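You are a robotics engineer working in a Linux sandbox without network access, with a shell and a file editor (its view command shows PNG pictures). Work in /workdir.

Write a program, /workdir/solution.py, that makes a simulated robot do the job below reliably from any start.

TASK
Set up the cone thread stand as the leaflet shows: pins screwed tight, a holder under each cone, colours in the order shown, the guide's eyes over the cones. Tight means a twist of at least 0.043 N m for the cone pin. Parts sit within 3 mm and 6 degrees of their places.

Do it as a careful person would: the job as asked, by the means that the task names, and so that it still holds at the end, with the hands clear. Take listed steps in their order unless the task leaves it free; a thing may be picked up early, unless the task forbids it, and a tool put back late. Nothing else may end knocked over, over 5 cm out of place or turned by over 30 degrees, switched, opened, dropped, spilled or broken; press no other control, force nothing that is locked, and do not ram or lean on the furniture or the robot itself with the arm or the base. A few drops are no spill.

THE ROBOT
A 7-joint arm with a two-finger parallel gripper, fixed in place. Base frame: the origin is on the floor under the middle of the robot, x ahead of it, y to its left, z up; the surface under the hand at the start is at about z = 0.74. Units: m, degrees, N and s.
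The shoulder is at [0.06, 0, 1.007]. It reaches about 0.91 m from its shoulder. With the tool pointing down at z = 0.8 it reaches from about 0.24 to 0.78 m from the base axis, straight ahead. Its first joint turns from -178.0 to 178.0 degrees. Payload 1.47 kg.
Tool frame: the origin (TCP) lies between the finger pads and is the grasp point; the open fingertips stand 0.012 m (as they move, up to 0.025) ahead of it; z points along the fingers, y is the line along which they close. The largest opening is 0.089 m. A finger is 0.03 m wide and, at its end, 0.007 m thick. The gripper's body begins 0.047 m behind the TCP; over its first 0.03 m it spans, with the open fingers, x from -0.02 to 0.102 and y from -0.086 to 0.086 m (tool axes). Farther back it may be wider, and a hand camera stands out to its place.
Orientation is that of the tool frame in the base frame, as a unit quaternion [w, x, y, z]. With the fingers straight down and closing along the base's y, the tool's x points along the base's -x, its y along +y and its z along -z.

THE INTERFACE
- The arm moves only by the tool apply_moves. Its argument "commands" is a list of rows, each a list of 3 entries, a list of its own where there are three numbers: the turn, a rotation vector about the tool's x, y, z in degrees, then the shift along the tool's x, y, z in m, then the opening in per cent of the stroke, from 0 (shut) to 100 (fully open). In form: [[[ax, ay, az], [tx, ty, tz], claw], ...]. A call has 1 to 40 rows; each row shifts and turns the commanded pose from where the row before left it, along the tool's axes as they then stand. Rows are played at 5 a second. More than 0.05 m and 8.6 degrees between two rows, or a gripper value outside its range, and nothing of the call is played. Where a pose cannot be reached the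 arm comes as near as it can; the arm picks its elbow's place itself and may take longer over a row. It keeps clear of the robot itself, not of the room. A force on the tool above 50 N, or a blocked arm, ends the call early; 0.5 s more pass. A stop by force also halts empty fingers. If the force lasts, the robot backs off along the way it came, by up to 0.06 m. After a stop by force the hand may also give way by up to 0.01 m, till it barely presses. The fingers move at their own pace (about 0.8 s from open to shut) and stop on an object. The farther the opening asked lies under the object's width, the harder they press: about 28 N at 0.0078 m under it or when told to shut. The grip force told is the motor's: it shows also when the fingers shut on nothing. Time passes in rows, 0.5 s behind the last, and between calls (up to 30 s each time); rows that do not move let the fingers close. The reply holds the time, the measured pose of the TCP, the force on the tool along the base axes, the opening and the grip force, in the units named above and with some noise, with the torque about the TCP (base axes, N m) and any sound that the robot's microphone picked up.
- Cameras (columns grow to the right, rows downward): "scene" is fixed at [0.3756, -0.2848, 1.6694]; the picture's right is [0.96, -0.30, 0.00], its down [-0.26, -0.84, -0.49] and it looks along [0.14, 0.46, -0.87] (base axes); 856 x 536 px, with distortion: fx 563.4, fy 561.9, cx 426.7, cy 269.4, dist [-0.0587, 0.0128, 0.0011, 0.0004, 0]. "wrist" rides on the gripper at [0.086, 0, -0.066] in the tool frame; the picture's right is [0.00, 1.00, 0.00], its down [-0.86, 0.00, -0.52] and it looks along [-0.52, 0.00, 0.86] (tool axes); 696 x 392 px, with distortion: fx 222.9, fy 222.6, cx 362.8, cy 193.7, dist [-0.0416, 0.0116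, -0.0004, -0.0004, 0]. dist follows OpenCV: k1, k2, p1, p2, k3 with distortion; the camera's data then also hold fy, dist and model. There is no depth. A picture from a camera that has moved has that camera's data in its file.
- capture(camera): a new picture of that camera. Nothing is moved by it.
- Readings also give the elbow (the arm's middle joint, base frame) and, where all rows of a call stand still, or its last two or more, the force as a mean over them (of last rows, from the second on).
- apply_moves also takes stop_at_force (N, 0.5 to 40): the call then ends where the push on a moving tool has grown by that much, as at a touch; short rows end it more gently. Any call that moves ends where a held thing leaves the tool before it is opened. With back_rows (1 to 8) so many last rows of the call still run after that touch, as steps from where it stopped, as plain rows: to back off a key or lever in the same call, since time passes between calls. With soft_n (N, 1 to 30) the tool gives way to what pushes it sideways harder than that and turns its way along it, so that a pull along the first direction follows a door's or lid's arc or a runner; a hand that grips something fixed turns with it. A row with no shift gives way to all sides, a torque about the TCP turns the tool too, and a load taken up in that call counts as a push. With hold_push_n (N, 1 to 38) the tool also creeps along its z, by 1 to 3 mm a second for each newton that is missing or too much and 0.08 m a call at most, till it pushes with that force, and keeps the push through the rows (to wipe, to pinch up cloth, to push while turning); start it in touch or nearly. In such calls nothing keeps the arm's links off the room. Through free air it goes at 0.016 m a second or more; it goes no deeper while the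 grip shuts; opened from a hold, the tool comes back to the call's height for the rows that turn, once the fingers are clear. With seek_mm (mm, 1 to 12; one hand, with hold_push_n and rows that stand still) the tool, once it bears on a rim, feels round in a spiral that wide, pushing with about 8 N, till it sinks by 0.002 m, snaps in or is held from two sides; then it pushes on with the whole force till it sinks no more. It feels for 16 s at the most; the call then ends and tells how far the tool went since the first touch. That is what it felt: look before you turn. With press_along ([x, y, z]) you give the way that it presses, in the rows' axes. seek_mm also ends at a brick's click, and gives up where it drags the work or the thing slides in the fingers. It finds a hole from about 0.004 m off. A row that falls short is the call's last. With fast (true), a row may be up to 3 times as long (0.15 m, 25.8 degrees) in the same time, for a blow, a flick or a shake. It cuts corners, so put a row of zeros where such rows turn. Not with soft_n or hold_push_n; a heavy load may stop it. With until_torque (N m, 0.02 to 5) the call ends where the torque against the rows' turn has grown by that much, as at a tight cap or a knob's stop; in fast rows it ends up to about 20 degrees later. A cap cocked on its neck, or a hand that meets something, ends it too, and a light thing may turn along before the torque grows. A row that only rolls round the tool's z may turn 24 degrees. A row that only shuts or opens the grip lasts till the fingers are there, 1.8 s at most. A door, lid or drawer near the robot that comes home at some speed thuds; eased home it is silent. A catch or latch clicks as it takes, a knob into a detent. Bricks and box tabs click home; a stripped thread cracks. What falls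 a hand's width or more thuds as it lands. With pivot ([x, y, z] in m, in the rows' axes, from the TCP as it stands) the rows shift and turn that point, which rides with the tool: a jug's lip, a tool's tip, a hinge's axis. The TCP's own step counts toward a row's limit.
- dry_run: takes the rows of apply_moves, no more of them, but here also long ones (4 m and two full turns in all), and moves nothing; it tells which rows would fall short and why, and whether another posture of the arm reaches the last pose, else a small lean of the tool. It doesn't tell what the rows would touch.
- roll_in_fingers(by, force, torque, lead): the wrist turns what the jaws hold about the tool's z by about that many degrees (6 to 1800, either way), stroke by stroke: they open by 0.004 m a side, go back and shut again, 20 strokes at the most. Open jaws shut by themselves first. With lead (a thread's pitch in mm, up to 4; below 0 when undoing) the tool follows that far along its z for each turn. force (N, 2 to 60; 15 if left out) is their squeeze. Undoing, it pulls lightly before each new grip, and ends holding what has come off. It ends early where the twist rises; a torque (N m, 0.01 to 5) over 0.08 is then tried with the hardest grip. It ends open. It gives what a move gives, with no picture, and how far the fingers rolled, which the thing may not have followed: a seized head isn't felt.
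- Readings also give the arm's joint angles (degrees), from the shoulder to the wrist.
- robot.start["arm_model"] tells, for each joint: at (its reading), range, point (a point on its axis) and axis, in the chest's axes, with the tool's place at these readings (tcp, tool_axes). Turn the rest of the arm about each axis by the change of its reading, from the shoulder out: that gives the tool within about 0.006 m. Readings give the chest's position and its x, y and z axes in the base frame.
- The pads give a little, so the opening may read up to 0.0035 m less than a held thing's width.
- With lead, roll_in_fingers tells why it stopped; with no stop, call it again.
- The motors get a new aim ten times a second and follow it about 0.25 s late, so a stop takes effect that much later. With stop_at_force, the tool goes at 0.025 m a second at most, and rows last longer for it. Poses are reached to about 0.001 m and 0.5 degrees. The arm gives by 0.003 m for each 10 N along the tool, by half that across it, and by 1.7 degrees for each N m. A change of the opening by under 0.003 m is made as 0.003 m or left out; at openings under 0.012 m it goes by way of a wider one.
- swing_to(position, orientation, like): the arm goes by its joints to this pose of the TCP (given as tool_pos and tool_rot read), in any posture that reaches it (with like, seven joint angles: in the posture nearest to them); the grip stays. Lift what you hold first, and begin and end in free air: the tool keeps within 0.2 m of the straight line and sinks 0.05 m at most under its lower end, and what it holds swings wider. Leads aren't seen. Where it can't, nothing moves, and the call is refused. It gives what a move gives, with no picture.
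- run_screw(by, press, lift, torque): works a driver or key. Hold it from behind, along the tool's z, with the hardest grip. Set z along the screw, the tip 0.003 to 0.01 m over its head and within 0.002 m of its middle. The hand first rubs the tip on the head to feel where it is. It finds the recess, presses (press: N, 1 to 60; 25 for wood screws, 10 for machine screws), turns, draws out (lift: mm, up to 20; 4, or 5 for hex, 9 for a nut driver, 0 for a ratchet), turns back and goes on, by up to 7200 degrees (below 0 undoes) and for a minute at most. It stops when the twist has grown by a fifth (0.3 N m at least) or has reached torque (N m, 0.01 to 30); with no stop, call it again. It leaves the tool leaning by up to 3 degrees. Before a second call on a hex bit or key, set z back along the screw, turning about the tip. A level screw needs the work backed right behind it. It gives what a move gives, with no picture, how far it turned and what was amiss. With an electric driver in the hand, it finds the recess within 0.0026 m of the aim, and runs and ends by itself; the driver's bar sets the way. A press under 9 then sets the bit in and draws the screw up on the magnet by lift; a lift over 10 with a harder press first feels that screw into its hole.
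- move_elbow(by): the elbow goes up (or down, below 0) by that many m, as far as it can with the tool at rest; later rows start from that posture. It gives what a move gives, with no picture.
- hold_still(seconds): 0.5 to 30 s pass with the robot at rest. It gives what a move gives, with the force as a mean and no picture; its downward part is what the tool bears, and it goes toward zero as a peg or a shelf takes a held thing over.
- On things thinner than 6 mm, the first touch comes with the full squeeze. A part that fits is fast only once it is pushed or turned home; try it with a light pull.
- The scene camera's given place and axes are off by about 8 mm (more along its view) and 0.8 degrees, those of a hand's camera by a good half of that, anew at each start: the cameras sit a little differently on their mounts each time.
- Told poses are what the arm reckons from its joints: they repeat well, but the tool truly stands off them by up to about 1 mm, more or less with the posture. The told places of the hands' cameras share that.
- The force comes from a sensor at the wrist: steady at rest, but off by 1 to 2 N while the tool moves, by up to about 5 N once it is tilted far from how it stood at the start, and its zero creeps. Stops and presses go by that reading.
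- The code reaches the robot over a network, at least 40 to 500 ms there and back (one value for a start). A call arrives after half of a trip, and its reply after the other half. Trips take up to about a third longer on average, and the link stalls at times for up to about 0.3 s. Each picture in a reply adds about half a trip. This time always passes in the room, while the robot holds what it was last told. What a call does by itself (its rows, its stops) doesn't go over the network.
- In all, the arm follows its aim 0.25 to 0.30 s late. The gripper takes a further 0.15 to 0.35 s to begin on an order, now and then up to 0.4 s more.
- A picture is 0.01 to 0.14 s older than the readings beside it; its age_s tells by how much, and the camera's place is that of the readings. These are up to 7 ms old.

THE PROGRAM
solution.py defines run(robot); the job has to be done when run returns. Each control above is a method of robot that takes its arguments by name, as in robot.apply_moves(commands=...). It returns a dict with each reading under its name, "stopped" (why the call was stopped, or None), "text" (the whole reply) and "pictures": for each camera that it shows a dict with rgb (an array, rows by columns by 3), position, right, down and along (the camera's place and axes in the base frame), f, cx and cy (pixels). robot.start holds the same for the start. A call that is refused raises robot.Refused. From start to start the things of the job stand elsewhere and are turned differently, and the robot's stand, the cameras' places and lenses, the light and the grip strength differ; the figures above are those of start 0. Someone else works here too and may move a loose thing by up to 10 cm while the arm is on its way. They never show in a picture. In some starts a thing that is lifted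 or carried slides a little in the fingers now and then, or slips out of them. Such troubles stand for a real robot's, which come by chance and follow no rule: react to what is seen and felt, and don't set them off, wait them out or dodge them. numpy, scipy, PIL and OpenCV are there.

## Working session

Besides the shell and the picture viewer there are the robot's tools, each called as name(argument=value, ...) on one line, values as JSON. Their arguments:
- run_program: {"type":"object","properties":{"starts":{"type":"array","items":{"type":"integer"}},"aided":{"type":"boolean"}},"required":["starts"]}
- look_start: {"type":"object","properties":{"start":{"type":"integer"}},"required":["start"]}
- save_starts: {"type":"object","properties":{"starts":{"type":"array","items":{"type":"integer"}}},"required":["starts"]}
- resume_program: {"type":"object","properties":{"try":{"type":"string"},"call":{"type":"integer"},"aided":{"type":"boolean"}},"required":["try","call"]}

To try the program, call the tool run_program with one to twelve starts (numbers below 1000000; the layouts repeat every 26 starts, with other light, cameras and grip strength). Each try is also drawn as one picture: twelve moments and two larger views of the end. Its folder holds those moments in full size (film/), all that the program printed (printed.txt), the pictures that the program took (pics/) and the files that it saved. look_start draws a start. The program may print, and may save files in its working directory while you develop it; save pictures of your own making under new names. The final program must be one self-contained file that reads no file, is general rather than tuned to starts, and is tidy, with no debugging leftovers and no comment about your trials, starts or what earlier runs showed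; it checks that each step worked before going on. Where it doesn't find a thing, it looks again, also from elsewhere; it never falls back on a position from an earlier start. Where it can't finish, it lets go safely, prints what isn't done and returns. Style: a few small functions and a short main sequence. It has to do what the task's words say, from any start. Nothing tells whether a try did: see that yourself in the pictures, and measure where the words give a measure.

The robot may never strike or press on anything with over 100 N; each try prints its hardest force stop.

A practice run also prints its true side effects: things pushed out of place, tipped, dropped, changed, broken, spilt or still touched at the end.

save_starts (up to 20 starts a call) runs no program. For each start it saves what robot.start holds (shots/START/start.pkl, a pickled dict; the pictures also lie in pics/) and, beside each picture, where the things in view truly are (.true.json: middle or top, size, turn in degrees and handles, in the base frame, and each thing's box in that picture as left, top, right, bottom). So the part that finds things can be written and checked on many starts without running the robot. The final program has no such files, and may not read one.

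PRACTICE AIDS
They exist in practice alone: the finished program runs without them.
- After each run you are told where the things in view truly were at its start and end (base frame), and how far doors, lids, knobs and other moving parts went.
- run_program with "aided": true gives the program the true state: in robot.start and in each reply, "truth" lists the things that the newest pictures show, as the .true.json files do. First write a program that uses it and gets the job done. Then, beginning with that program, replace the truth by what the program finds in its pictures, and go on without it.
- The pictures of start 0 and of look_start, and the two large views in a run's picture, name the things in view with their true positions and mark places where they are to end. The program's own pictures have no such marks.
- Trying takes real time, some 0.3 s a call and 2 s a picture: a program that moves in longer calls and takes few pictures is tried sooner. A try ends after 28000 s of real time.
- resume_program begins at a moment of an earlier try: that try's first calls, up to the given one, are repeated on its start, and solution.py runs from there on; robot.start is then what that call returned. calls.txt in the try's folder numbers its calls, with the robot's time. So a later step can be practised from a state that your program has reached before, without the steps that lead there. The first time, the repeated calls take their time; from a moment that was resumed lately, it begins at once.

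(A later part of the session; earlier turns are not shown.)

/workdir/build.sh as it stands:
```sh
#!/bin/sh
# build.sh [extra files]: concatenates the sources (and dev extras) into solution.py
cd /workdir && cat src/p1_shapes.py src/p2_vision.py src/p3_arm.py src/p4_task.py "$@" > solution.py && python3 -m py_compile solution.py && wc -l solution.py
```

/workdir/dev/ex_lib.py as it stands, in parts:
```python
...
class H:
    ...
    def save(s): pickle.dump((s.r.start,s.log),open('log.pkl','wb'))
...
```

```bash
cd /workdir && sed -n 285,318p src/p4_task.py; cat src/p3_arm.py
```

```text
        part.pose, part.lost = pose, False
        points = np.vstack([self.bare[norm(self.bare, axis=1) > 0.01], part.cloud[:, :2]])
        self.bare = points[ConvexHull(points).vertices]

    def review(self, views, kinds=LOOSE):
        """Takes from the pictures the places of standing parts that were lost or have been moved."""
        for kind in kinds:
            loose = [part for part in self.parts if part.kind is kind and not part.carrier and part is not self.held]
            others = self.others(*loose, *[part for part in self.parts if part.carrier in loose])
            found = locate(FULL_RACK if kind is RACK else kind, views, others) if loose else []
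            found = [seen for seen in found if seen.score > 0.25 and support(seen.position[None], others) == TABLE]

            def shift(part, seen):
                apart = norm(part.position - seen.position)
                return 0.02 + 0.01 * apart if part.lost else apart

            for seen in sorted(found, key=lambda seen: min(shift(part, seen) for part in loose) >= 0.02):
                part = min(loose, key=lambda part: shift(part, seen) + (part.colour != seen.colour), default=None)
                if part and part.colour == seen.colour and shift(part, seen) < 0.13:
                    loose.remove(part)
                    self.update(part, seen.pose)

    def recognise(self, part, view, slack=5):
        """The part as the picture shows it about where it should be."""
        others = [other for other in self.parts if other is not part and not other.lost]
        others += [replace(self.load, pose=view.tool @ self.load.pose)] if self.held else []
        near, far = (sighted(view, part, others, slack, reaches=reaches) for reaches in ((3, 2, 2), (8, 5, 3, 2, 2)))
        if part is self.base and max(near.score, far.score) < CLEAR:        # its socket may show too faintly
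            return replace(part, score=agreement(view, replace(near, kind=SLAB), others) - 0.2)
        return near if near.score > max(CLEAR, far.score - 0.05) else far

    def confirm(self, part, view, slack=5, blur=0.0):
        """Takes the part's place from the picture, if it is off by over blur; it is lost if it doesn't show there."""
        seen = self.recognise(part, view, slack)


# ---------------------------------------------------------------- reach and clearance

SHOULDER = np.array([0.06, 0.0, 1.007])
UPPER_ARM, FOREARM, WRIST_OFFSET, HAND_LENGTH = 0.2977, 0.3512, 0.076, 0.247
FOREARM_KINK = np.radians(12.75)
STROKE = 0.089
PAD = 0.010                                         # from the fingertips to the middle of the grip
PIN_WIDTH, PITCH = 0.010, 0.001                     # the pins' width and the pitch of their thread
CLUTTER = 0.08                                      # how high other things may stand round the parts
CRUISE = TABLE + 0.13                               # the empty hand stays above the standing cones
ALOFT = TABLE + 0.29                                # above the leaflet


def azimuth(position):
    return bearing(position - SHOULDER)


def posture(tool):
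    """For the arm with its elbow up: spare reach, elbow, wrist, the last joint's turn and the wrist's bend."""
    axis = tool[:3, 2]
    neck = tool[:3, 3] - HAND_LENGTH * axis
    forearm = outward = neck - SHOULDER
    for _ in range(4):
        side = unit(forearm - (forearm @ axis) * axis)
        sense = np.sign(side @ outward)
        wrist = neck - WRIST_OFFSET * sense * side
        span, line = norm(wrist - SHOULDER), unit(wrist - SHOULDER)
        above = unit(UP - line[2] * line)
        bend = np.arccos(min(1.0, (FOREARM ** 2 + span ** 2 - UPPER_ARM ** 2) / (2 * FOREARM * span)))
        forearm = np.cos(bend + FOREARM_KINK) * line - np.sin(bend + FOREARM_KINK) * above
    elbow = wrist - FOREARM * (np.cos(bend) * line - np.sin(bend) * above)
    return (UPPER_ARM + FOREARM - span, elbow, wrist, bearing(sense * side @ tool[:3, :2]),
            sense * np.degrees(np.arccos(np.clip(forearm @ axis, -1, 1))))


def spare_reach(tool):
    spare, _, wrist, turn, _ = posture(tool)
    return min(spare, norm((wrist - SHOULDER)[:2]) - 0.15) if abs(turn) < 155 else -1.0


def within_reach(tool):
    """The pose, drawn towards the robot as far as is needed."""
    inward = unit((SHOULDER - tool[:3, 3]) * [1, 1, 0])
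    for _ in range(8):
        tool = shifted(tool, inward * max(0.0, 0.015 - posture(tool)[0]))
    return tool


def link_gap(points, a, b):
    share = np.clip((points - a) @ (b - a) / norm(b - a) ** 2, 0, 1)
    return norm(points - a - share[:, None] * (b - a), axis=1).min()


def corners(tool, solids):
    return apply(tool, np.vstack([solid.corners for solid in solids]))


def lowest_point(tool, opening, load=None):
    lowest = corners(tool, hand_solids(round(opening / MM)))[:, 2].min()
    return min(lowest, apply(tool, load.cloud)[:, 2].min()) if load else lowest


def arc(start, goal, step):
    """Poses a step apart from start to goal: round the shoulder, little tilted and within the last joint's range."""
    def polar(tool):
        around = azimuth(tool[:3, 3])
        return np.array([around, norm(tool[:2, 3] - SHOULDER[:2]), tool[2, 3],
                         wrap(heading_of(tool) - around), tilt_of(tool), roll_of(tool)])

    keys, poses = np.array([polar(start)] * 2 + [polar(goal)] * 2), [start]
    if abs(keys[1, 3] - keys[2, 3]) > 20:
        keys[1:3, 4:] = keys[1:3, 4:].clip([-15, 0], [30, 0])
    for a, b in zip(keys, keys[1:]):
        change = b - a
        length = norm([np.radians(change[0]) * max(a[1], b[1]), change[1], change[2]])
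        count = int(max(length / step, norm([change[0] + change[3], *change[4:]]) / 7.5) + 0.95)
        for around, radius, z, turn, *lean in np.linspace(a, b, count + 1)[1:]:
            poses.append(hand([*(SHOULDER[:2] + radius * frame(yaw=around)[:2, 0]), z], around + turn, *lean))
    return poses


class Room:
    """What the arm keeps off: the parts, and whatever may stand beyond the table that is known to be bare."""

    def __init__(self, parts, bare, mishaps=(), margin=0.003):
        self.parts, self.bounds, self.mishaps, self.margin = parts, ConvexHull(bare).equations, mishaps, margin
        self.strains = {}
        self.cloud = np.vstack([np.zeros((1, 3))] + [part.cloud for part in parts])
        self.floor = KDTree(self.cloud[:, :2])

    def beyond(self, points):
        return (points[:, :2] @ self.bounds[:, :2].T + self.bounds[:, 2]).max(1)

    def headroom(self, points):
        return (points[:, 2] - support(points, self.parts) - (2 * self.beyond(points) - 0.06).clip(0, CLUTTER)).min()

    def clearance(self, tool, opening, load=None, above=0.0):
        """The least gap from hand, arm and load (a part posed in the tool frame) to what stands higher than above."""
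        elbow, wrist = posture(tool)[1:3]
        neck, solids = tool[:3, 3] - HAND_LENGTH * tool[:3, 2], hand_solids(round(opening / MM))
        gaps = [self.headroom(corners(tool, solids[:2] + solids[-2:])), self.headroom(wrist[None]) - 0.055]
        cloud = self.cloud[(self.cloud[:, 2] > above) & (norm(self.cloud - tool[:3, 3], axis=1) < 0.45)]
        if len(cloud):
            gaps += [link_gap(cloud, neck, wrist) - 0.06, link_gap(cloud, wrist, elbow) - 0.075]
        bodies = [(tool, solid) for solid in solids]
        if load:
            gaps.append(self.headroom(apply(tool, load.cloud)))
            bodies += [(tool @ load.pose, solid) for solid in load.kind.solids]
        return min(gaps + [solid.gap(apply(inv(pose), cloud)) for pose, solid in bodies])

    def strain(self, tool, rise, opening):
        """How awkward it is to come straight down to the pose from rise above it; infinite where it can't be done."""
        key = *np.round(tool[:3].ravel(), 3), rise, opening
        if key not in self.strains:
            spare, gap = min(spare_reach(tool), spare_reach(shifted(tool, UP * rise))), 0.04
            points = corners(tool, hand_solids(round(opening / MM)))
            free = min(spare - 0.001, (points[:, 2] - support(points, self.parts)).min() + 0.002) > self.margin
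            for height in (0, 0.025, 0.05, 0.08, 0.12):
                pose = shifted(tool, UP * height)
                if free and gap > self.margin:
                    pose = pose if height < rise else within_reach(pose)
                    gap = min(gap, self.clearance(pose, opening, above=points[:, 2].min()))
            turn, bend = posture(tool)[3:]          # a nearly straight wrist may flip over
            cost = 0.012 / spare + 0.02 / gap + (turn / 150) ** 2 + np.clip(8 - bend / 3, 0, 6)
            cost += 3 * sum(close(tool, pose, 0.1, 10) for pose in self.mishaps)
            self.strains[key] = cost if free and gap > self.margin else np.inf
        return self.strains[key]

    def route(self, start, goal, opening, load=None):
        """A way from start to goal: over the parts for the empty hand, low and round them with a load."""
        floor, gap, step = (TABLE + 0.03, 0.02, 0.025) if load else (CRUISE, 0.03, 0.04)
        if load and any(part.lost for part in self.parts):
            floor = ALOFT - 0.07

        def lifted(pose):
            rise = floor - lowest_point(pose, opening, load)
            pose = shifted(pose, UP * (rise if load else max(rise, 0.0)))
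            while pose[2, 3] < TABLE + 0.4 and self.clearance(within_reach(pose), opening, load) < gap:
                pose = shifted(pose, UP * 0.015)
            return pose

        def risk(way):
            places = np.array([pose[:3, 3] for pose in way])
            length = norm(np.diff(places[:, :2], axis=0), axis=1).sum()
            return (places[:, 2] + 2 * (self.beyond(places) + 0.04).clip(0)).mean() + 0.1 * length

        straight = arc(start, goal, step)
        places = np.array([pose[:3, 3] for pose in straight])
        shares = norm((places - places[0])[:, :2], axis=1) / (norm((places[-1] - places[0])[:2]) + 1e-9)
        asides = np.sin(np.pi * shares)[:, None] * np.cross(UP, places[-1] - places[0])
        way = min(([lifted(shifted(pose, bulge * aside)) for pose, aside in zip(straight, asides)]
                   for bulge in ((0, -0.15, 0.15, -0.3, 0.3) if load else (0,))), key=risk)
        heights = maximum_filter1d([pose[2, 3] for pose in way], 3)
        return [within_reach(shifted(pose, UP * (height - pose[2, 3]))) for pose, height in zip(way, heights)] + [goal]


# ---------------------------------------------------------------- the arm

class Arm:
    """The robot, moved by absolute poses."""

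    def __init__(self, robot):
        self.robot, self.state, self.claw = robot, robot.start, 100.0

    @property
    def tool(self):
        pose = frame(self.state["tool_pos"])
        pose[:3, :3] = Rotation.from_quat(np.roll(self.state["tool_rot"], -1)).as_matrix()
        return pose

    @property
    def opening(self):
        return self.state["grip_width"]

    def still(self, count=1):
        return [[[0, 0, 0], [0, 0, 0], self.claw]] * count

    def play(self, rows, **options):
        """Plays the rows; returns why they were stopped, if so."""
        for first in range(0, len(rows), 40):
            self.state = self.robot.apply_moves(commands=rows[first:first + 40], **options)
            if self.state["stopped"]:
                return self.state["stopped"]
        return None

    def rows(self, poses, step=0.045, turn_step=8.4):
        rows, aim = [], self.tool
        for pose in poses:
            turn = Rotation.from_matrix(aim[:3, :3].T @ pose[:3, :3]).as_rotvec()
            shift = pose[:3, 3] - aim[:3, 3]
            count = int(max(norm(shift) / step, np.degrees(norm(turn)) / turn_step)) + 1
            for _ in range(count):
                change = np.r_[shift @ aim[:3, :3], turn] / count
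                rows.append([np.degrees(change[3:]).tolist(), change[:3].tolist(), self.claw])
                aim = aim @ nudge(change)
        return rows

    def follow(self, poses, step=0.045, **options):
        """Goes through the poses and comes to rest; returns why it was stopped, if so."""
        return self.play(self.rows(poses, step) + self.still(2), **options)

    def can_follow(self, poses):
        sample = poses[::-1][::len(poses) // 41 + 1][::-1]
        return not self.robot.dry_run(commands=self.rows(sample, 1, 180)).get("would fall short")

    def press(self, count, **options):
        """Pushes gently down for so many rows."""
        self.play(self.still(count), hold_push_n=8, press_along=(-UP @ self.tool[:3, :3]).tolist(), **options)

    def wind(self, angle, tilt):
        """Turns clockwise about the plumb line through the pads, following the pins' thread."""
        count = int(np.ceil(abs(angle) / (8 if tilt else 20)))
        down, pads = -UP @ hand((0, 0, 0), 0, tilt)[:3, :3], UP * (finger_reach(PIN_WIDTH) - PAD)
        turn = np.round(down * angle / count, 6)
        shift = pads - Rotation.from_rotvec(turn, degrees=True).apply(pads) + turn / 360 * PITCH
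        self.play([[turn.tolist(), shift.tolist(), self.claw]] * count + self.still(2))

    def twist(self, about):
        """The torque against a clockwise turn about the plumb line through a point."""
        return self.state["moment"][2] - np.cross(about - self.tool[:3, 3], self.state["ft_force"])[2]

    def grip(self, opening):
        self.claw = 100 * opening / STROKE
        self.play(self.still())

    @property
    def flipped(self):
        return abs(self.state["joint angles"][4]) > 90 and abs(tilt_of(self.tool)) < 20

    def raise_elbow(self):
        if norm(self.state["elbow"] - posture(self.tool)[1]) > 0.04:
            self.state = self.robot.move_elbow(by=0.1)

    def swing(self, tool):
        """Goes to the pose by the joints, into the posture with the elbow up."""
        around = azimuth(tool[:3, 3])
        like = [around, 10, 0, 100, 0, 75, -wrap(heading_of(tool) - around)]
        turn = np.roll(Rotation.from_matrix(tool[:3, :3]).as_quat(), 1)
        try:
            self.state = self.robot.swing_to(position=tool[:3, 3].tolist(), orientation=turn.tolist(), like=like)
        except self.robot.Refused:
            raise Trouble("the arm can't swing to its place") from None
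        self.play(self.still(2))
```

```bash
cd /workdir && cat tmp/o1.txt tmp/o2.txt | cut -c1-12 | awk '{print $1}' | sort | uniq -c; ./build.sh; cp solution.py tmp/solution_050.py; grep -n "hook\|STATE\|pickle" solution.py | head
```

```text
      2 BAD
     30 ok
1557 solution.py
```

run_program(starts=[3012,3013,3014,3015,3016,3017,3018,3019,3020,3021,3022,3023])

```text
start 3012: the program ran to its end; ended at 946 s after 455 calls; force stops 0; side effects: none; picture: runs/050_start3012/film.png
truly, at the start (base frame, m): cone stand base middle [0.541, 0.19, 0.764], turned -90.0 degrees; cone holder middle [0.394, 0.099, 0.757], turned 33.0 degrees; thread cone middle [0.656, -0.03, 0.79], turned 73.0 degrees; cone holder middle [0.54, -0.09, 0.757], turned 148.0 degrees; thread cone middle [0.688, 0.244, 0.79], turned 97.0 degrees; cone holder middle [0.684, -0.118, 0.757], turned -35.0 degrees; thread cone middle [0.371, 0.239, 0.79], turned -54.0 degrees; square mast middle [0.6, 0.375, 0.834], turned -90.0 degrees; thread guide middle [0.56, 0.481, 0.753], turned -21.0 degrees; cone pin middle [0.46, 0.375, 0.784], turned -90.0 degrees; cone pin middle [0.505, 0.375, 0.784], turned -90.0 degrees; cone pin middle [0.55, 0.375, 0.784], turned -90.0 degrees
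truly, at the end (base frame, m): cone stand base middle [0.541, 0.19, 0.764], turned -90.0 degrees; cone holder middle [0.522, 0.19, 0.775], turned 96.0 degrees; thread cone middle [0.522, 0.27, 0.812], turned 74.0 degrees; cone holder middle [0.522, 0.27, 0.775], turned -167.0 degrees; thread cone middle [0.522, 0.191, 0.812], turned 142.0 degrees; cone holder middle [0.522, 0.11, 0.775], turned -67.0 degrees; thread cone middle [0.522, 0.111, 0.812], turned -40.0 degrees; square mast middle [0.582, 0.19, 0.848], turned -90.0 degrees; thread guide middle [0.555, 0.191, 0.93], turned -90.0 degrees; cone stand leaflet middle [0.86, 0.096, 0.873], turned -94.0 degrees
truly, parts that move: pink mailer right inner wall turns from 90 (shut) to 0 (open) degrees: 0 at the start, 0 to 0 on the way, 0 at the end

start 3013: the program ran to its end; ended at 1156 s after 527 calls; force stops 0; side effects: none; picture: runs/050_start3013/film.png
truly, at the start (base frame, m): cone stand base middle [0.547, 0.227, 0.764], turned -88.0 degrees; cone holder middle [0.605, 0.047, 0.757], turned 139.0 degrees; thread cone middle [0.678, 0.257, 0.79], turned -16.0 degrees; cone holder middle [0.486, -0.081, 0.757], turned 17.0 degrees; thread cone middle [0.401, 0.129, 0.79], turned 62.0 degrees; cone holder middle [0.754, -0.065, 0.757], turned -123.0 degrees; thread cone middle [0.351, 0.301, 0.79], turned 164.0 degrees; square mast middle [0.6, 0.425, 0.834], turned -90.0 degrees; thread guide middle [0.425, 0.538, 0.753], turned -92.0 degrees; cone pin middle [0.46, 0.425, 0.784], turned -90.0 degrees; cone pin middle [0.505, 0.425, 0.784], turned -90.0 degrees; cone pin middle [0.55, 0.425, 0.784], turned -90.0 degrees
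truly, at the end (base frame, m): cone stand base middle [0.548, 0.227, 0.764], turned -88.0 degrees; cone holder middle [0.529, 0.227, 0.775], turned -129.0 degrees; thread cone middle [0.526, 0.307, 0.812], turned -43.0 degrees; cone holder middle [0.526, 0.306, 0.775], turned 68.0 degrees; thread cone middle [0.529, 0.228, 0.812], turned 122.0 degrees; cone holder middle [0.532, 0.147, 0.775], turned -60.0 degrees; thread cone middle [0.531, 0.146, 0.812], turned 23.0 degrees; square mast middle [0.589, 0.229, 0.848], turned -88.0 degrees; thread guide middle [0.562, 0.228, 0.93], turned -88.0 degrees; cone stand leaflet middle [0.857, 0.215, 0.873], turned -94.0 degrees
truly, parts that move: pink mailer right inner wall turns from 90 (shut) to 0 (open) degrees: 0 at the start, 0 to 0 on the way, 0 at the end
Trying again, as the orange cone slipped out.
Trying again, as the guide or its neighbour has been moved.

start 3014: the program ran to its end; ended at 1086 s after 485 calls; force stops 0; side effects: none; picture: runs/050_start3014/film.png
truly, at the start (base frame, m): cone stand base middle [0.42, 0.314, 0.764], turned 46.0 degrees; cone holder middle [0.666, 0.182, 0.757], turned 135.0 degrees; thread cone middle [0.524, 0.126, 0.79], turned 142.0 degrees; cone holder middle [0.482, 0.221, 0.757], turned 123.0 degrees; thread cone middle [0.588, 0.271, 0.79], turned -150.0 degrees; cone holder middle [0.792, 0.171, 0.757], turned -63.0 degrees; thread cone middle [0.579, 0.432, 0.79], turned -171.0 degrees; square mast middle [0.442, 0.477, 0.834], turned -45.0 degrees; thread guide middle [0.269, 0.477, 0.753], turned -53.0 degrees; cone pin middle [0.343, 0.378, 0.784], turned -45.0 degrees; cone pin middle [0.375, 0.41, 0.784], turned -45.0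 degrees; cone pin middle [0.407, 0.442, 0.784], turned -45.0 degrees; plain roller middle [0.792, 0.0, 0.758], turned -45.0 degrees
truly, at the end (base frame, m): cone stand base middle [0.42, 0.314, 0.764], turned 46.0 degrees; cone holder middle [0.378, 0.243, 0.775], turned 168.0 degrees; thread cone middle [0.378, 0.244, 0.812], turned 158.0 degrees; cone holder middle [0.434, 0.301, 0.775], turned 137.0 degrees; thread cone middle [0.434, 0.302, 0.812], turned -134.0 degrees; cone holder middle [0.489, 0.359, 0.775], turned -74.0 degrees; thread cone middle [0.49, 0.361, 0.812], turned -140.0 degrees; square mast middle [0.39, 0.343, 0.848], turned -44.0 degrees; thread guide middle [0.409, 0.325, 0.931], turned 46.0 degrees; cone pin middle [0.433, 0.301, 0.79], turned -77.0 degrees; cone pin middle [0.489, 0.359, 0.79], turned -69.0 degrees
truly, parts that move: pink mailer right inner wall turns from 90 (shut) to 0 (open) degrees: 0 at the start, 0 to 0 on the way, 0 at the end; pink mailer right wall top turns from 90 (shut) to 0 (open) degrees: 0 at the start, 0 to 0 on the way, 0 at the end
Trying again, as the orange cone isn't where it was.
Trying again, as the guide isn't where it was.

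start 3015: the program ran to its end; ended at 1136 s after 445 calls; force stops 0; side effects: none; picture: runs/050_start3015/film.png
truly, at the start (base frame, m): cone stand base middle [0.568, 0.218, 0.764], turned -79.0 degrees; cone holder middle [0.368, -0.059, 0.757], turned 89.0 degrees; thread cone middle [0.394, 0.177, 0.79], turned -145.0 degrees; cone holder middle [0.537, -0.094, 0.757], turned 5.0 degrees; thread cone middle [0.704, -0.017, 0.79], turned -130.0 degrees; cone holder middle [0.702, 0.075, 0.757], turned -57.0 degrees; thread cone middle [0.385, 0.037, 0.79], turned 160.0 degrees; square mast middle [0.6, 0.425, 0.834], turned -90.0 degrees; thread guide middle [0.476, 0.581, 0.753], turned 120.0 degrees; cone pin middle [0.46, 0.425, 0.784], turned -90.0 degrees; cone pin middle [0.505, 0.425, 0.784], turned -90.0 degrees; cone pin middle [0.55, 0.425, 0.784], turned -90.0 degrees
truly, at the end (base frame, m): cone stand base middle [0.568, 0.219, 0.764], turned -79.0 degrees; cone holder middle [0.549, 0.215, 0.775], turned -174.0 degrees; thread cone middle [0.536, 0.293, 0.812], turned -163.0 degrees; cone holder middle [0.534, 0.294, 0.775], turned 62.0 degrees; thread cone middle [0.55, 0.217, 0.812], turned -44.0 degrees; cone holder middle [0.565, 0.137, 0.775], turned 45.0 degrees; thread cone middle [0.566, 0.138, 0.812], turned -128.0 degrees; square mast middle [0.608, 0.227, 0.848], turned -79.0 degrees; thread guide middle [0.582, 0.221, 0.93], turned -79.0 degrees; cone pin middle [0.565, 0.137, 0.79], turned -90.0 degrees; cone stand leaflet middle [0.871, 0.19, 0.873], turned -89.0 degrees
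truly, parts that move: pink mailer right inner wall turns from 90 (shut) to 0 (open) degrees: 0 at the start, 0 to 0 on the way, 0 at the end

start 3016: the program ran to its end; ended at 1294 s after 576 calls; force stops 0; side effects: none; picture: runs/050_start3016/film.png
truly, at the start (base frame, m): cone stand base middle [0.616, 0.157, 0.764], turned -89.0 degrees; cone holder middle [0.438, 0.192, 0.757], turned -43.0 degrees; thread cone middle [0.462, 0.02, 0.79], turned -26.0 degrees; cone holder middle [0.697, -0.035, 0.757], turned 73.0 degrees; thread cone middle [0.598, -0.036, 0.79], turned -150.0 degrees; cone holder middle [0.762, 0.109, 0.757], turned -82.0 degrees; thread cone middle [0.492, -0.134, 0.79], turned -65.0 degrees; square mast middle [0.65, 0.375, 0.834], turned -90.0 degrees; thread guide middle [0.584, 0.547, 0.753], turned -81.0 degrees; cone pin middle [0.51, 0.375, 0.784], turned -90.0 degrees; cone pin middle [0.555, 0.375, 0.784], turned -90.0 degrees; cone pin middle [0.6, 0.375, 0.784], turned -90.0 degrees
truly, at the end (base frame, m): cone stand base middle [0.616, 0.157, 0.764], turned -89.0 degrees; cone holder middle [0.596, 0.237, 0.775], turned -42.0 degrees; thread cone middle [0.597, 0.238, 0.812], turned 4.0 degrees; cone holder middle [0.597, 0.157, 0.775], turned 93.0 degrees; thread cone middle [0.598, 0.159, 0.812], turned -89.0 degrees; cone holder middle [0.598, 0.077, 0.775], turned -52.0 degrees; thread cone middle [0.598, 0.078, 0.812], turned 11.0 degrees; square mast middle [0.657, 0.157, 0.848], turned -89.0 degrees; thread guide middle [0.63, 0.157, 0.93], turned -89.0 degrees; cone stand leaflet middle [0.925, 0.276, 0.873], turned -90.0 degrees
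truly, parts that move: pink mailer right inner wall turns from 90 (shut) to 0 (open) degrees: 0 at the start, 0 to 0 on the way, 0 at the end
Trying again, as the pin slipped out.
Trying again, as the fingers missed the pin.
Trying again, as the fingers missed the pin.

start 3017: the program ran to its end; ended at 1101 s after 488 calls; force stops 0; side effects: none; picture: runs/050_start3017/film.png
truly, at the start (base frame, m): cone stand base middle [0.659, 0.291, 0.764], turned 168.0 degrees; cone holder middle [0.402, 0.085, 0.757], turned 83.0 degrees; thread cone middle [0.721, 0.113, 0.79], turned 102.0 degrees; cone holder middle [0.601, 0.109, 0.757], turned 14.0 degrees; thread cone middle [0.406, -0.037, 0.79], turned 106.0 degrees; cone holder middle [0.512, 0.155, 0.757], turned 79.0 degrees; thread cone middle [0.657, -0.039, 0.79], turned -173.0 degrees; square mast middle [0.65, 0.475, 0.834], turned -90.0 degrees; thread guide middle [0.427, 0.453, 0.753], turned -100.0 degrees; cone pin middle [0.51, 0.475, 0.784], turned -90.0 degrees; cone pin middle [0.555, 0.475, 0.784], turned -90.0 degrees; cone pin middle [0.6, 0.475, 0.784], turned -90.0 degrees; plain roller middle [0.56, -0.11, 0.758], turned -90.0 degrees; leader roller middle [0.568, -0.166, 0.758], turned -90.0 degrees; leader roller middle [0.568, -0.222, 0.758], turned -90.0 degrees; plain roller middle [0.56, -0.278, 0.758], turned -90.0 degrees
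truly, at the end (base frame, m): cone stand base middle [0.659, 0.291, 0.764], turned 168.0 degrees; cone holder middle [0.585, 0.326, 0.775], turned 71.0 degrees; thread cone middle [0.743, 0.293, 0.812], turned 105.0 degrees; cone holder middle [0.742, 0.292, 0.775], turned 78.0 degrees; thread cone middle [0.665, 0.31, 0.812], turned 108.0 degrees; cone holder middle [0.664, 0.31, 0.775], turned 115.0 degrees; thread cone middle [0.586, 0.328, 0.812], turned -170.0 degrees; square mast middle [0.651, 0.251, 0.848], turned -102.0 degrees; thread guide middle [0.656, 0.277, 0.93], turned 168.0 degrees; cone pin middle [0.741, 0.292, 0.79], turned -87.0 degrees; cone pin middle [0.663, 0.309, 0.79], turned -103.0 degrees; cone pin middle [0.585, 0.326, 0.79], turned -112.0 degrees; cone stand leaflet middle [0.924, 0.322, 0.873], turned -90.0 degrees
truly, parts that move: pink mailer right inner wall turns from 90 (shut) to 0 (open) degrees: 0 at the start, 0 to 0 on the way, 0 at the end

start 3018: the program ran to its end; ended at 1111 s after 519 calls; force stops 0; side effects: none; picture: runs/050_start3018/film.png
truly, at the start (base frame, m): cone stand base middle [0.212, 0.625, 0.764], turned 133.0 degrees; cone holder middle [0.358, 0.295, 0.757], turned 61.0 degrees; thread cone middle [0.23, 0.435, 0.79], turned -142.0 degrees; cone holder middle [0.368, 0.433, 0.757], turned -10.0 degrees; thread cone middle [0.177, 0.333, 0.79], turned 24.0 degrees; cone holder middle [0.268, 0.74, 0.757], turned 163.0 degrees; thread cone middle [0.402, 0.557, 0.79], turned 13.0 degrees; square mast middle [0.088, 0.76, 0.834], turned -45.0 degrees; thread guide middle [0.037, 0.537, 0.753], turned 79.0 degrees; cone pin middle [-0.011, 0.661, 0.784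], turned -45.0 degrees; cone pin middle [0.021, 0.693, 0.784], turned -45.0 degrees; cone pin middle [0.053, 0.725, 0.784], turned -45.0 degrees; plain roller middle [0.439, 0.283, 0.758], turned -45.0 degrees; leader roller middle [0.484, 0.249, 0.758], turned -45.0 degrees
truly, at the end (base frame, m): cone stand base middle [0.211, 0.626, 0.764], turned 133.0 degrees; cone holder middle [0.28, 0.581, 0.775], turned 83.0 degrees; thread cone middle [0.28, 0.581, 0.812], turned -128.0 degrees; cone holder middle [0.225, 0.639, 0.775], turned 36.0 degrees; thread cone middle [0.225, 0.64, 0.812], turned 68.0 degrees; cone holder middle [0.17, 0.697, 0.775], turned 176.0 degrees; thread cone middle [0.171, 0.699, 0.812], turned 41.0 degrees; square mast middle [0.181, 0.598, 0.848], turned -47.0 degrees; thread guide middle [0.2, 0.616, 0.931], turned 133.0 degrees; cone pin middle [0.17, 0.697, 0.79], turned 66.0 degrees; cone stand leaflet middle [0.425, 0.815, 0.873], turned -46.0 degrees
truly, parts that move: pink mailer right inner wall turns from 90 (shut) to 0 (open) degrees: 0 at the start, 0 to 0 on the way, 0 at the end
Trying again, as the pin slipped out.

start 3019: the program ran to its end; ended at 923 s after 455 calls; force stops 0; side effects: none; picture: runs/050_start3019/film.png
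truly, at the start (base frame, m): cone stand base middle [0.572, 0.304, 0.764], turned -93.0 degrees; cone holder middle [0.541, 0.099, 0.757], turned 13.0 degrees; thread cone middle [0.721, 0.287, 0.79], turned 11.0 degrees; cone holder middle [0.426, 0.152, 0.757], turned -119.0 degrees; thread cone middle [0.426, 0.363, 0.79], turned 50.0 degrees; cone holder middle [0.718, 0.026, 0.757], turned -129.0 degrees; thread cone middle [0.565, 0.013, 0.79], turned -71.0 degrees; square mast middle [0.65, 0.475, 0.834], turned -90.0 degrees; thread guide middle [0.62, 0.652, 0.753], turned 176.0 degrees; cone pin middle [0.51, 0.475, 0.784], turned -90.0 degrees; cone pin middle [0.555, 0.475, 0.784], turned -90.0 degrees; cone pin middle [0.6, 0.475, 0.784], turned -90.0 degrees
truly, at the end (base frame, m): cone stand base middle [0.573, 0.304, 0.764], turned -93.0 degrees; cone holder middle [0.55, 0.225, 0.775], turned -18.0 degrees; thread cone middle [0.559, 0.387, 0.812], turned 24.0 degrees; cone holder middle [0.554, 0.305, 0.775], turned -91.0 degrees; thread cone middle [0.555, 0.306, 0.812], turned 46.0 degrees; cone holder middle [0.558, 0.385, 0.775], turned -89.0 degrees; thread cone middle [0.55, 0.226, 0.812], turned -14.0 degrees; square mast middle [0.614, 0.302, 0.848], turned -93.0 degrees; thread guide middle [0.587, 0.303, 0.93], turned -93.0 degrees; cone pin middle [0.554, 0.305, 0.79], turned -62.0 degrees; cone pin middle [0.549, 0.225, 0.79], turned -80.0 degrees; cone stand leaflet middle [0.89, 0.363, 0.873], turned -95.0 degrees
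truly, parts that move: pink mailer right inner wall turns from 90 (shut) to 0 (open) degrees: 0 at the start, 0 to 0 on the way, 0 at the end

start 3020: the program ran to its end; ended at 1164 s after 481 calls; force stops 0; side effects: none; picture: runs/050_start3020/film.png
truly, at the start (base frame, m): cone stand base middle [0.515, 0.236, 0.764], turned -118.0 degrees; cone holder middle [0.622, -0.016, 0.757], turned -56.0 degrees; thread cone middle [0.743, 0.355, 0.79], turned -12.0 degrees; cone holder middle [0.702, 0.151, 0.757], turned 92.0 degrees; thread cone middle [0.723, -0.055, 0.79], turned -173.0 degrees; cone holder middle [0.75, 0.061, 0.757], turned 142.0 degrees; thread cone middle [0.506, -0.037, 0.79], turned -62.0 degrees; square mast middle [0.65, 0.425, 0.834], turned -90.0 degrees; thread guide middle [0.54, 0.54, 0.753], turned 4.0 degrees; cone pin middle [0.51, 0.425, 0.784], turned -90.0 degrees; cone pin middle [0.555, 0.425, 0.784], turned -90.0 degrees; cone pin middle [0.6, 0.425, 0.784], turned -90.0 degrees; plain roller middle [0.56, -0.16, 0.758], turned -90.0 degrees; leader roller middle [0.568, -0.216, 0.758], turned -90.0 degrees
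truly, at the end (base frame, m): cone stand base middle [0.515, 0.236, 0.764], turned -118.0 degrees; cone holder middle [0.499, 0.245, 0.775], turned -70.0 degrees; thread cone middle [0.536, 0.316, 0.812], turned 21.0 degrees; cone holder middle [0.536, 0.316, 0.775], turned 137.0 degrees; thread cone middle [0.499, 0.245, 0.812], turned -126.0 degrees; cone holder middle [0.46, 0.174, 0.775], turned 96.0 degrees; thread cone middle [0.459, 0.174, 0.812], turned -20.0 degrees; square mast middle [0.552, 0.216, 0.848], turned -29.0 degrees; thread guide middle [0.528, 0.229, 0.93], turned -119.0 degrees; cone stand leaflet middle [0.924, 0.236, 0.873], turned -92.0 degrees
truly, parts that move: pink mailer right inner wall turns from 90 (shut) to 0 (open) degrees: 0 at the start, 0 to 0 on the way, 0 at the end
Trying again, as the cream cone slipped out.
Trying again, as the guide slipped out.

start 3021: the program ran to its end; ended at 969 s after 470 calls; force stops 0; side effects: none; picture: runs/050_start3021/film.png
truly, at the start (base frame, m): cone stand base middle [0.611, 0.219, 0.764], turned 84.0 degrees; cone holder middle [0.546, -0.01, 0.757], turned 46.0 degrees; thread cone middle [0.747, 0.339, 0.79], turned -84.0 degrees; cone holder middle [0.444, -0.004, 0.757], turned 152.0 degrees; thread cone middle [0.64, 0.043, 0.79], turned -87.0 degrees; cone holder middle [0.76, -0.102, 0.757], turned -80.0 degrees; thread cone middle [0.483, 0.106, 0.79], turned 157.0 degrees; square mast middle [0.65, 0.425, 0.834], turned -90.0 degrees; thread guide middle [0.599, 0.557, 0.753], turned -115.0 degrees; cone pin middle [0.51, 0.425, 0.784], turned -90.0 degrees; cone pin middle [0.555, 0.425, 0.784], turned -90.0 degrees; cone pin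 middle [0.6, 0.425, 0.784], turned -90.0 degrees; plain roller middle [0.56, -0.16, 0.758], turned -90.0 degrees; leader roller middle [0.568, -0.216, 0.758], turned -90.0 degrees; leader roller middle [0.568, -0.272, 0.758], turned -90.0 degrees; turned leg middle [0.415, -0.4, 0.791], turned -90.0 degrees
truly, at the end (base frame, m): cone stand base middle [0.611, 0.219, 0.764], turned 84.0 degrees; cone holder middle [0.621, 0.137, 0.775], turned 101.0 degrees; thread cone middle [0.621, 0.138, 0.812], turned -105.0 degrees; cone holder middle [0.63, 0.217, 0.775], turned 144.0 degrees; thread cone middle [0.631, 0.219, 0.812], turned 10.0 degrees; cone holder middle [0.639, 0.297, 0.775], turned -38.0 degrees; thread cone middle [0.64, 0.298, 0.812], turned -119.0 degrees; square mast middle [0.57, 0.223, 0.848], turned -96.0 degrees; thread guide middle [0.596, 0.22, 0.931], turned 84.0 degrees; cone pin middle [0.621, 0.137, 0.79], turned -96.0 degrees; cone pin middle [0.63, 0.217, 0.79], turned -65.0 degrees; cone stand leaflet middle [0.923, 0.275, 0.873], turned -92.0 degrees
truly, parts that move: pink mailer right inner wall turns from 90 (shut) to 0 (open) degrees: 0 at the start, 0 to 0 on the way, 0 at the end
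Trying again, as the holder isn't where it was.

start 3022: the program ran to its end; ended at 922 s after 468 calls; force stops 0; side effects: none; picture: runs/050_start3022/film.png
truly, at the start (base frame, m): cone stand base middle [0.261, 0.448, 0.764], turned 39.0 degrees; cone holder middle [0.523, 0.316, 0.757], turned -96.0 degrees; thread cone middle [0.418, 0.364, 0.79], turned 123.0 degrees; cone holder middle [0.328, 0.3, 0.757], turned 155.0 degrees; thread cone middle [0.388, 0.211, 0.79], turned -12.0 degrees; cone holder middle [0.419, 0.597, 0.757], turned -138.0 degrees; thread cone middle [0.566, 0.399, 0.79], turned 33.0 degrees; square mast middle [0.23, 0.619, 0.834], turned -45.0 degrees; thread guide middle [0.094, 0.639, 0.753], turned 18.0 degrees; cone pin middle [0.131, 0.52, 0.784], turned -45.0 degrees; cone pin middle [0.163, 0.552, 0.784], turned -45.0 degrees; cone pin middle [0.194, 0.583, 0.784], turned -45.0 degrees; binding pack middle [-0.117, 0.711, 0.748], turned 39.0 degrees
truly, at the end (base frame, m): cone stand base middle [0.261, 0.448, 0.764], turned 39.0 degrees; cone holder middle [0.336, 0.483, 0.775], turned -177.0 degrees; thread cone middle [0.21, 0.383, 0.812], turned 146.0 degrees; cone holder middle [0.274, 0.433, 0.775], turned 178.0 degrees; thread cone middle [0.274, 0.435, 0.812], turned 11.0 degrees; cone holder middle [0.211, 0.382, 0.775], turned 171.0 degrees; thread cone middle [0.335, 0.484, 0.812], turned 25.0 degrees; square mast middle [0.235, 0.48, 0.848], turned -51.0 degrees; thread guide middle [0.252, 0.459, 0.93], turned 39.0 degrees; cone pin middle [0.273, 0.433, 0.79], turned -51.0 degrees; cone pin middle [0.335, 0.484, 0.79], turned -96.0 degrees; cone stand leaflet middle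 [0.539, 0.691, 0.873], turned -44.0 degrees
truly, parts that move: pink mailer right inner wall turns from 90 (shut) to 0 (open) degrees: 0 at the start, 0 to 0 on the way, 0 at the end

start 3023: the program ran to its end; ended at 1068 s after 448 calls; force stops 0; side effects: none; picture: runs/050_start3023/film.png
truly, at the start (base frame, m): cone stand base middle [0.547, 0.238, 0.764], turned -86.0 degrees; cone holder middle [0.507, 0.0, 0.757], turned 125.0 degrees; thread cone middle [0.434, 0.087, 0.79], turned 88.0 degrees; cone holder middle [0.677, 0.132, 0.757], turned 140.0 degrees; thread cone middle [0.661, -0.056, 0.79], turned 146.0 degrees; cone holder middle [0.365, -0.052, 0.757], turned 178.0 degrees; thread cone middle [0.392, 0.323, 0.79], turned 122.0 degrees; square mast middle [0.6, 0.425, 0.834], turned -90.0 degrees; thread guide middle [0.415, 0.503, 0.753], turned 2.0 degrees; cone pin middle [0.46, 0.425, 0.784], turned -90.0 degrees; cone pin middle [0.505, 0.425, 0.784], turned -90.0 degrees; cone pin middle [0.55, 0.425, 0.784], turned -90.0 degrees; plain roller middle [0.51, -0.16, 0.758], turned -90.0 degrees; leader roller middle [0.518, -0.216, 0.758], turned -90.0 degrees; leader roller middle [0.518, -0.272, 0.758], turned -90.0 degrees; plain roller middle [0.51, -0.328, 0.758], turned -90.0 degrees
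truly, at the end (base frame, m): cone stand base middle [0.547, 0.238, 0.764], turned -86.0 degrees; cone holder middle [0.534, 0.157, 0.775], turned 159.0 degrees; thread cone middle [0.524, 0.317, 0.812], turned 79.0 degrees; cone holder middle [0.523, 0.317, 0.775], turned -155.0 degrees; thread cone middle [0.529, 0.238, 0.812], turned -150.0 degrees; cone holder middle [0.529, 0.237, 0.775], turned -134.0 degrees; thread cone middle [0.535, 0.159, 0.812], turned 141.0 degrees; square mast middle [0.588, 0.241, 0.848], turned -86.0 degrees; thread guide middle [0.562, 0.239, 0.93], turned -86.0 degrees; cone stand leaflet middle [0.851, 0.168, 0.873], turned -85.0 degrees
truly, parts that move: pink mailer right inner wall turns from 90 (shut) to 0 (open) degrees: 0 at the start, 0 to 0 on the way, 0 at the end
```

```bash
cd /workdir; ls runs/050_start3016; ls runs/050_start3016/film; cat runs/050_start3016/printed.txt
```

```text
calls.txt
film
film.png
pics
printed.txt
solution.py
00_0s.png
01_37s.png
02_102s.png
03_145s.png
04_213s.png
05_305s.png
06_429s.png
07_597s.png
08_818s.png
09_956s.png
10_1118s.png
11_1294s.png
Trying again, as the pin slipped out.
Trying again, as the fingers missed the pin.
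Trying again, as the fingers missed the pin.
```

View /workdir/runs/050_start3016/film.png

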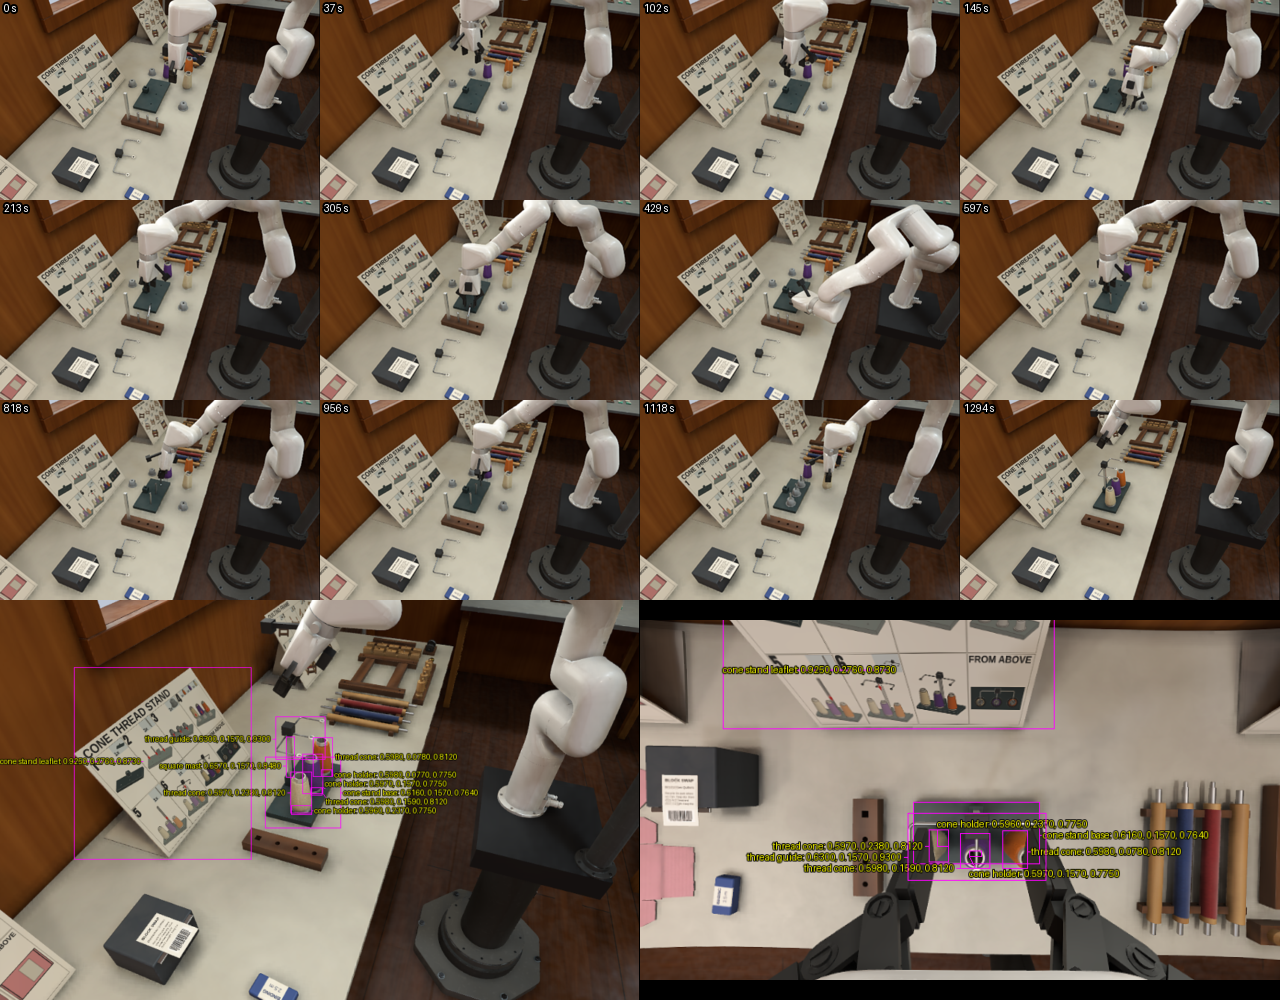

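```bash
cd /workdir && python3 - <<'EOF'
from PIL import Image, ImageDraw
import glob
tiles=[]
for s in range(3012,3024):
    im=Image.open(f'runs/050_start{s}/film.png').convert('RGB')
    t=im.crop((640+60,620,1280-60,920))
    ImageDraw.Draw(t).text((4,4),str(s),fill=(255,0,0))
    tiles.append(t)
W,H=tiles[0].size
M=Image.new('RGB',(W*3,H*4))
for i,t in enumerate(tiles): M.paste(t,((i%3)*W,(i//3)*H))
M.save('tmp/ends_wrist.png')
tiles=[]
for s in range(3012,3024):
    f=sorted(glob.glob(f'runs/050_start{s}/film/11_*'))[0]
    im=Image.open(f).convert('RGB'); print(im.size)
    w,h=im.size
    t=im.crop((int(w*.05),0,int(w*.8),int(h*.85))).resize((480,340))
    ImageDraw.Draw(t).text((4,4),str(s),fill=(255,255,0))
    tiles.append(t)
W,H=tiles[0].size
M=Image.new('RGB',(W*3,H*4))
for i,t in enumerate(tiles): M.paste(t,((i%3)*W,(i//3)*H))
M.save('tmp/ends_scene.png')
EOF
```

```text
(640, 400)
(640, 400)
(640, 400)
(640, 400)
(640, 400)
(640, 400)
(640, 400)
(640, 400)
(640, 400)
(640, 400)
(640, 400)
(640, 400)
```

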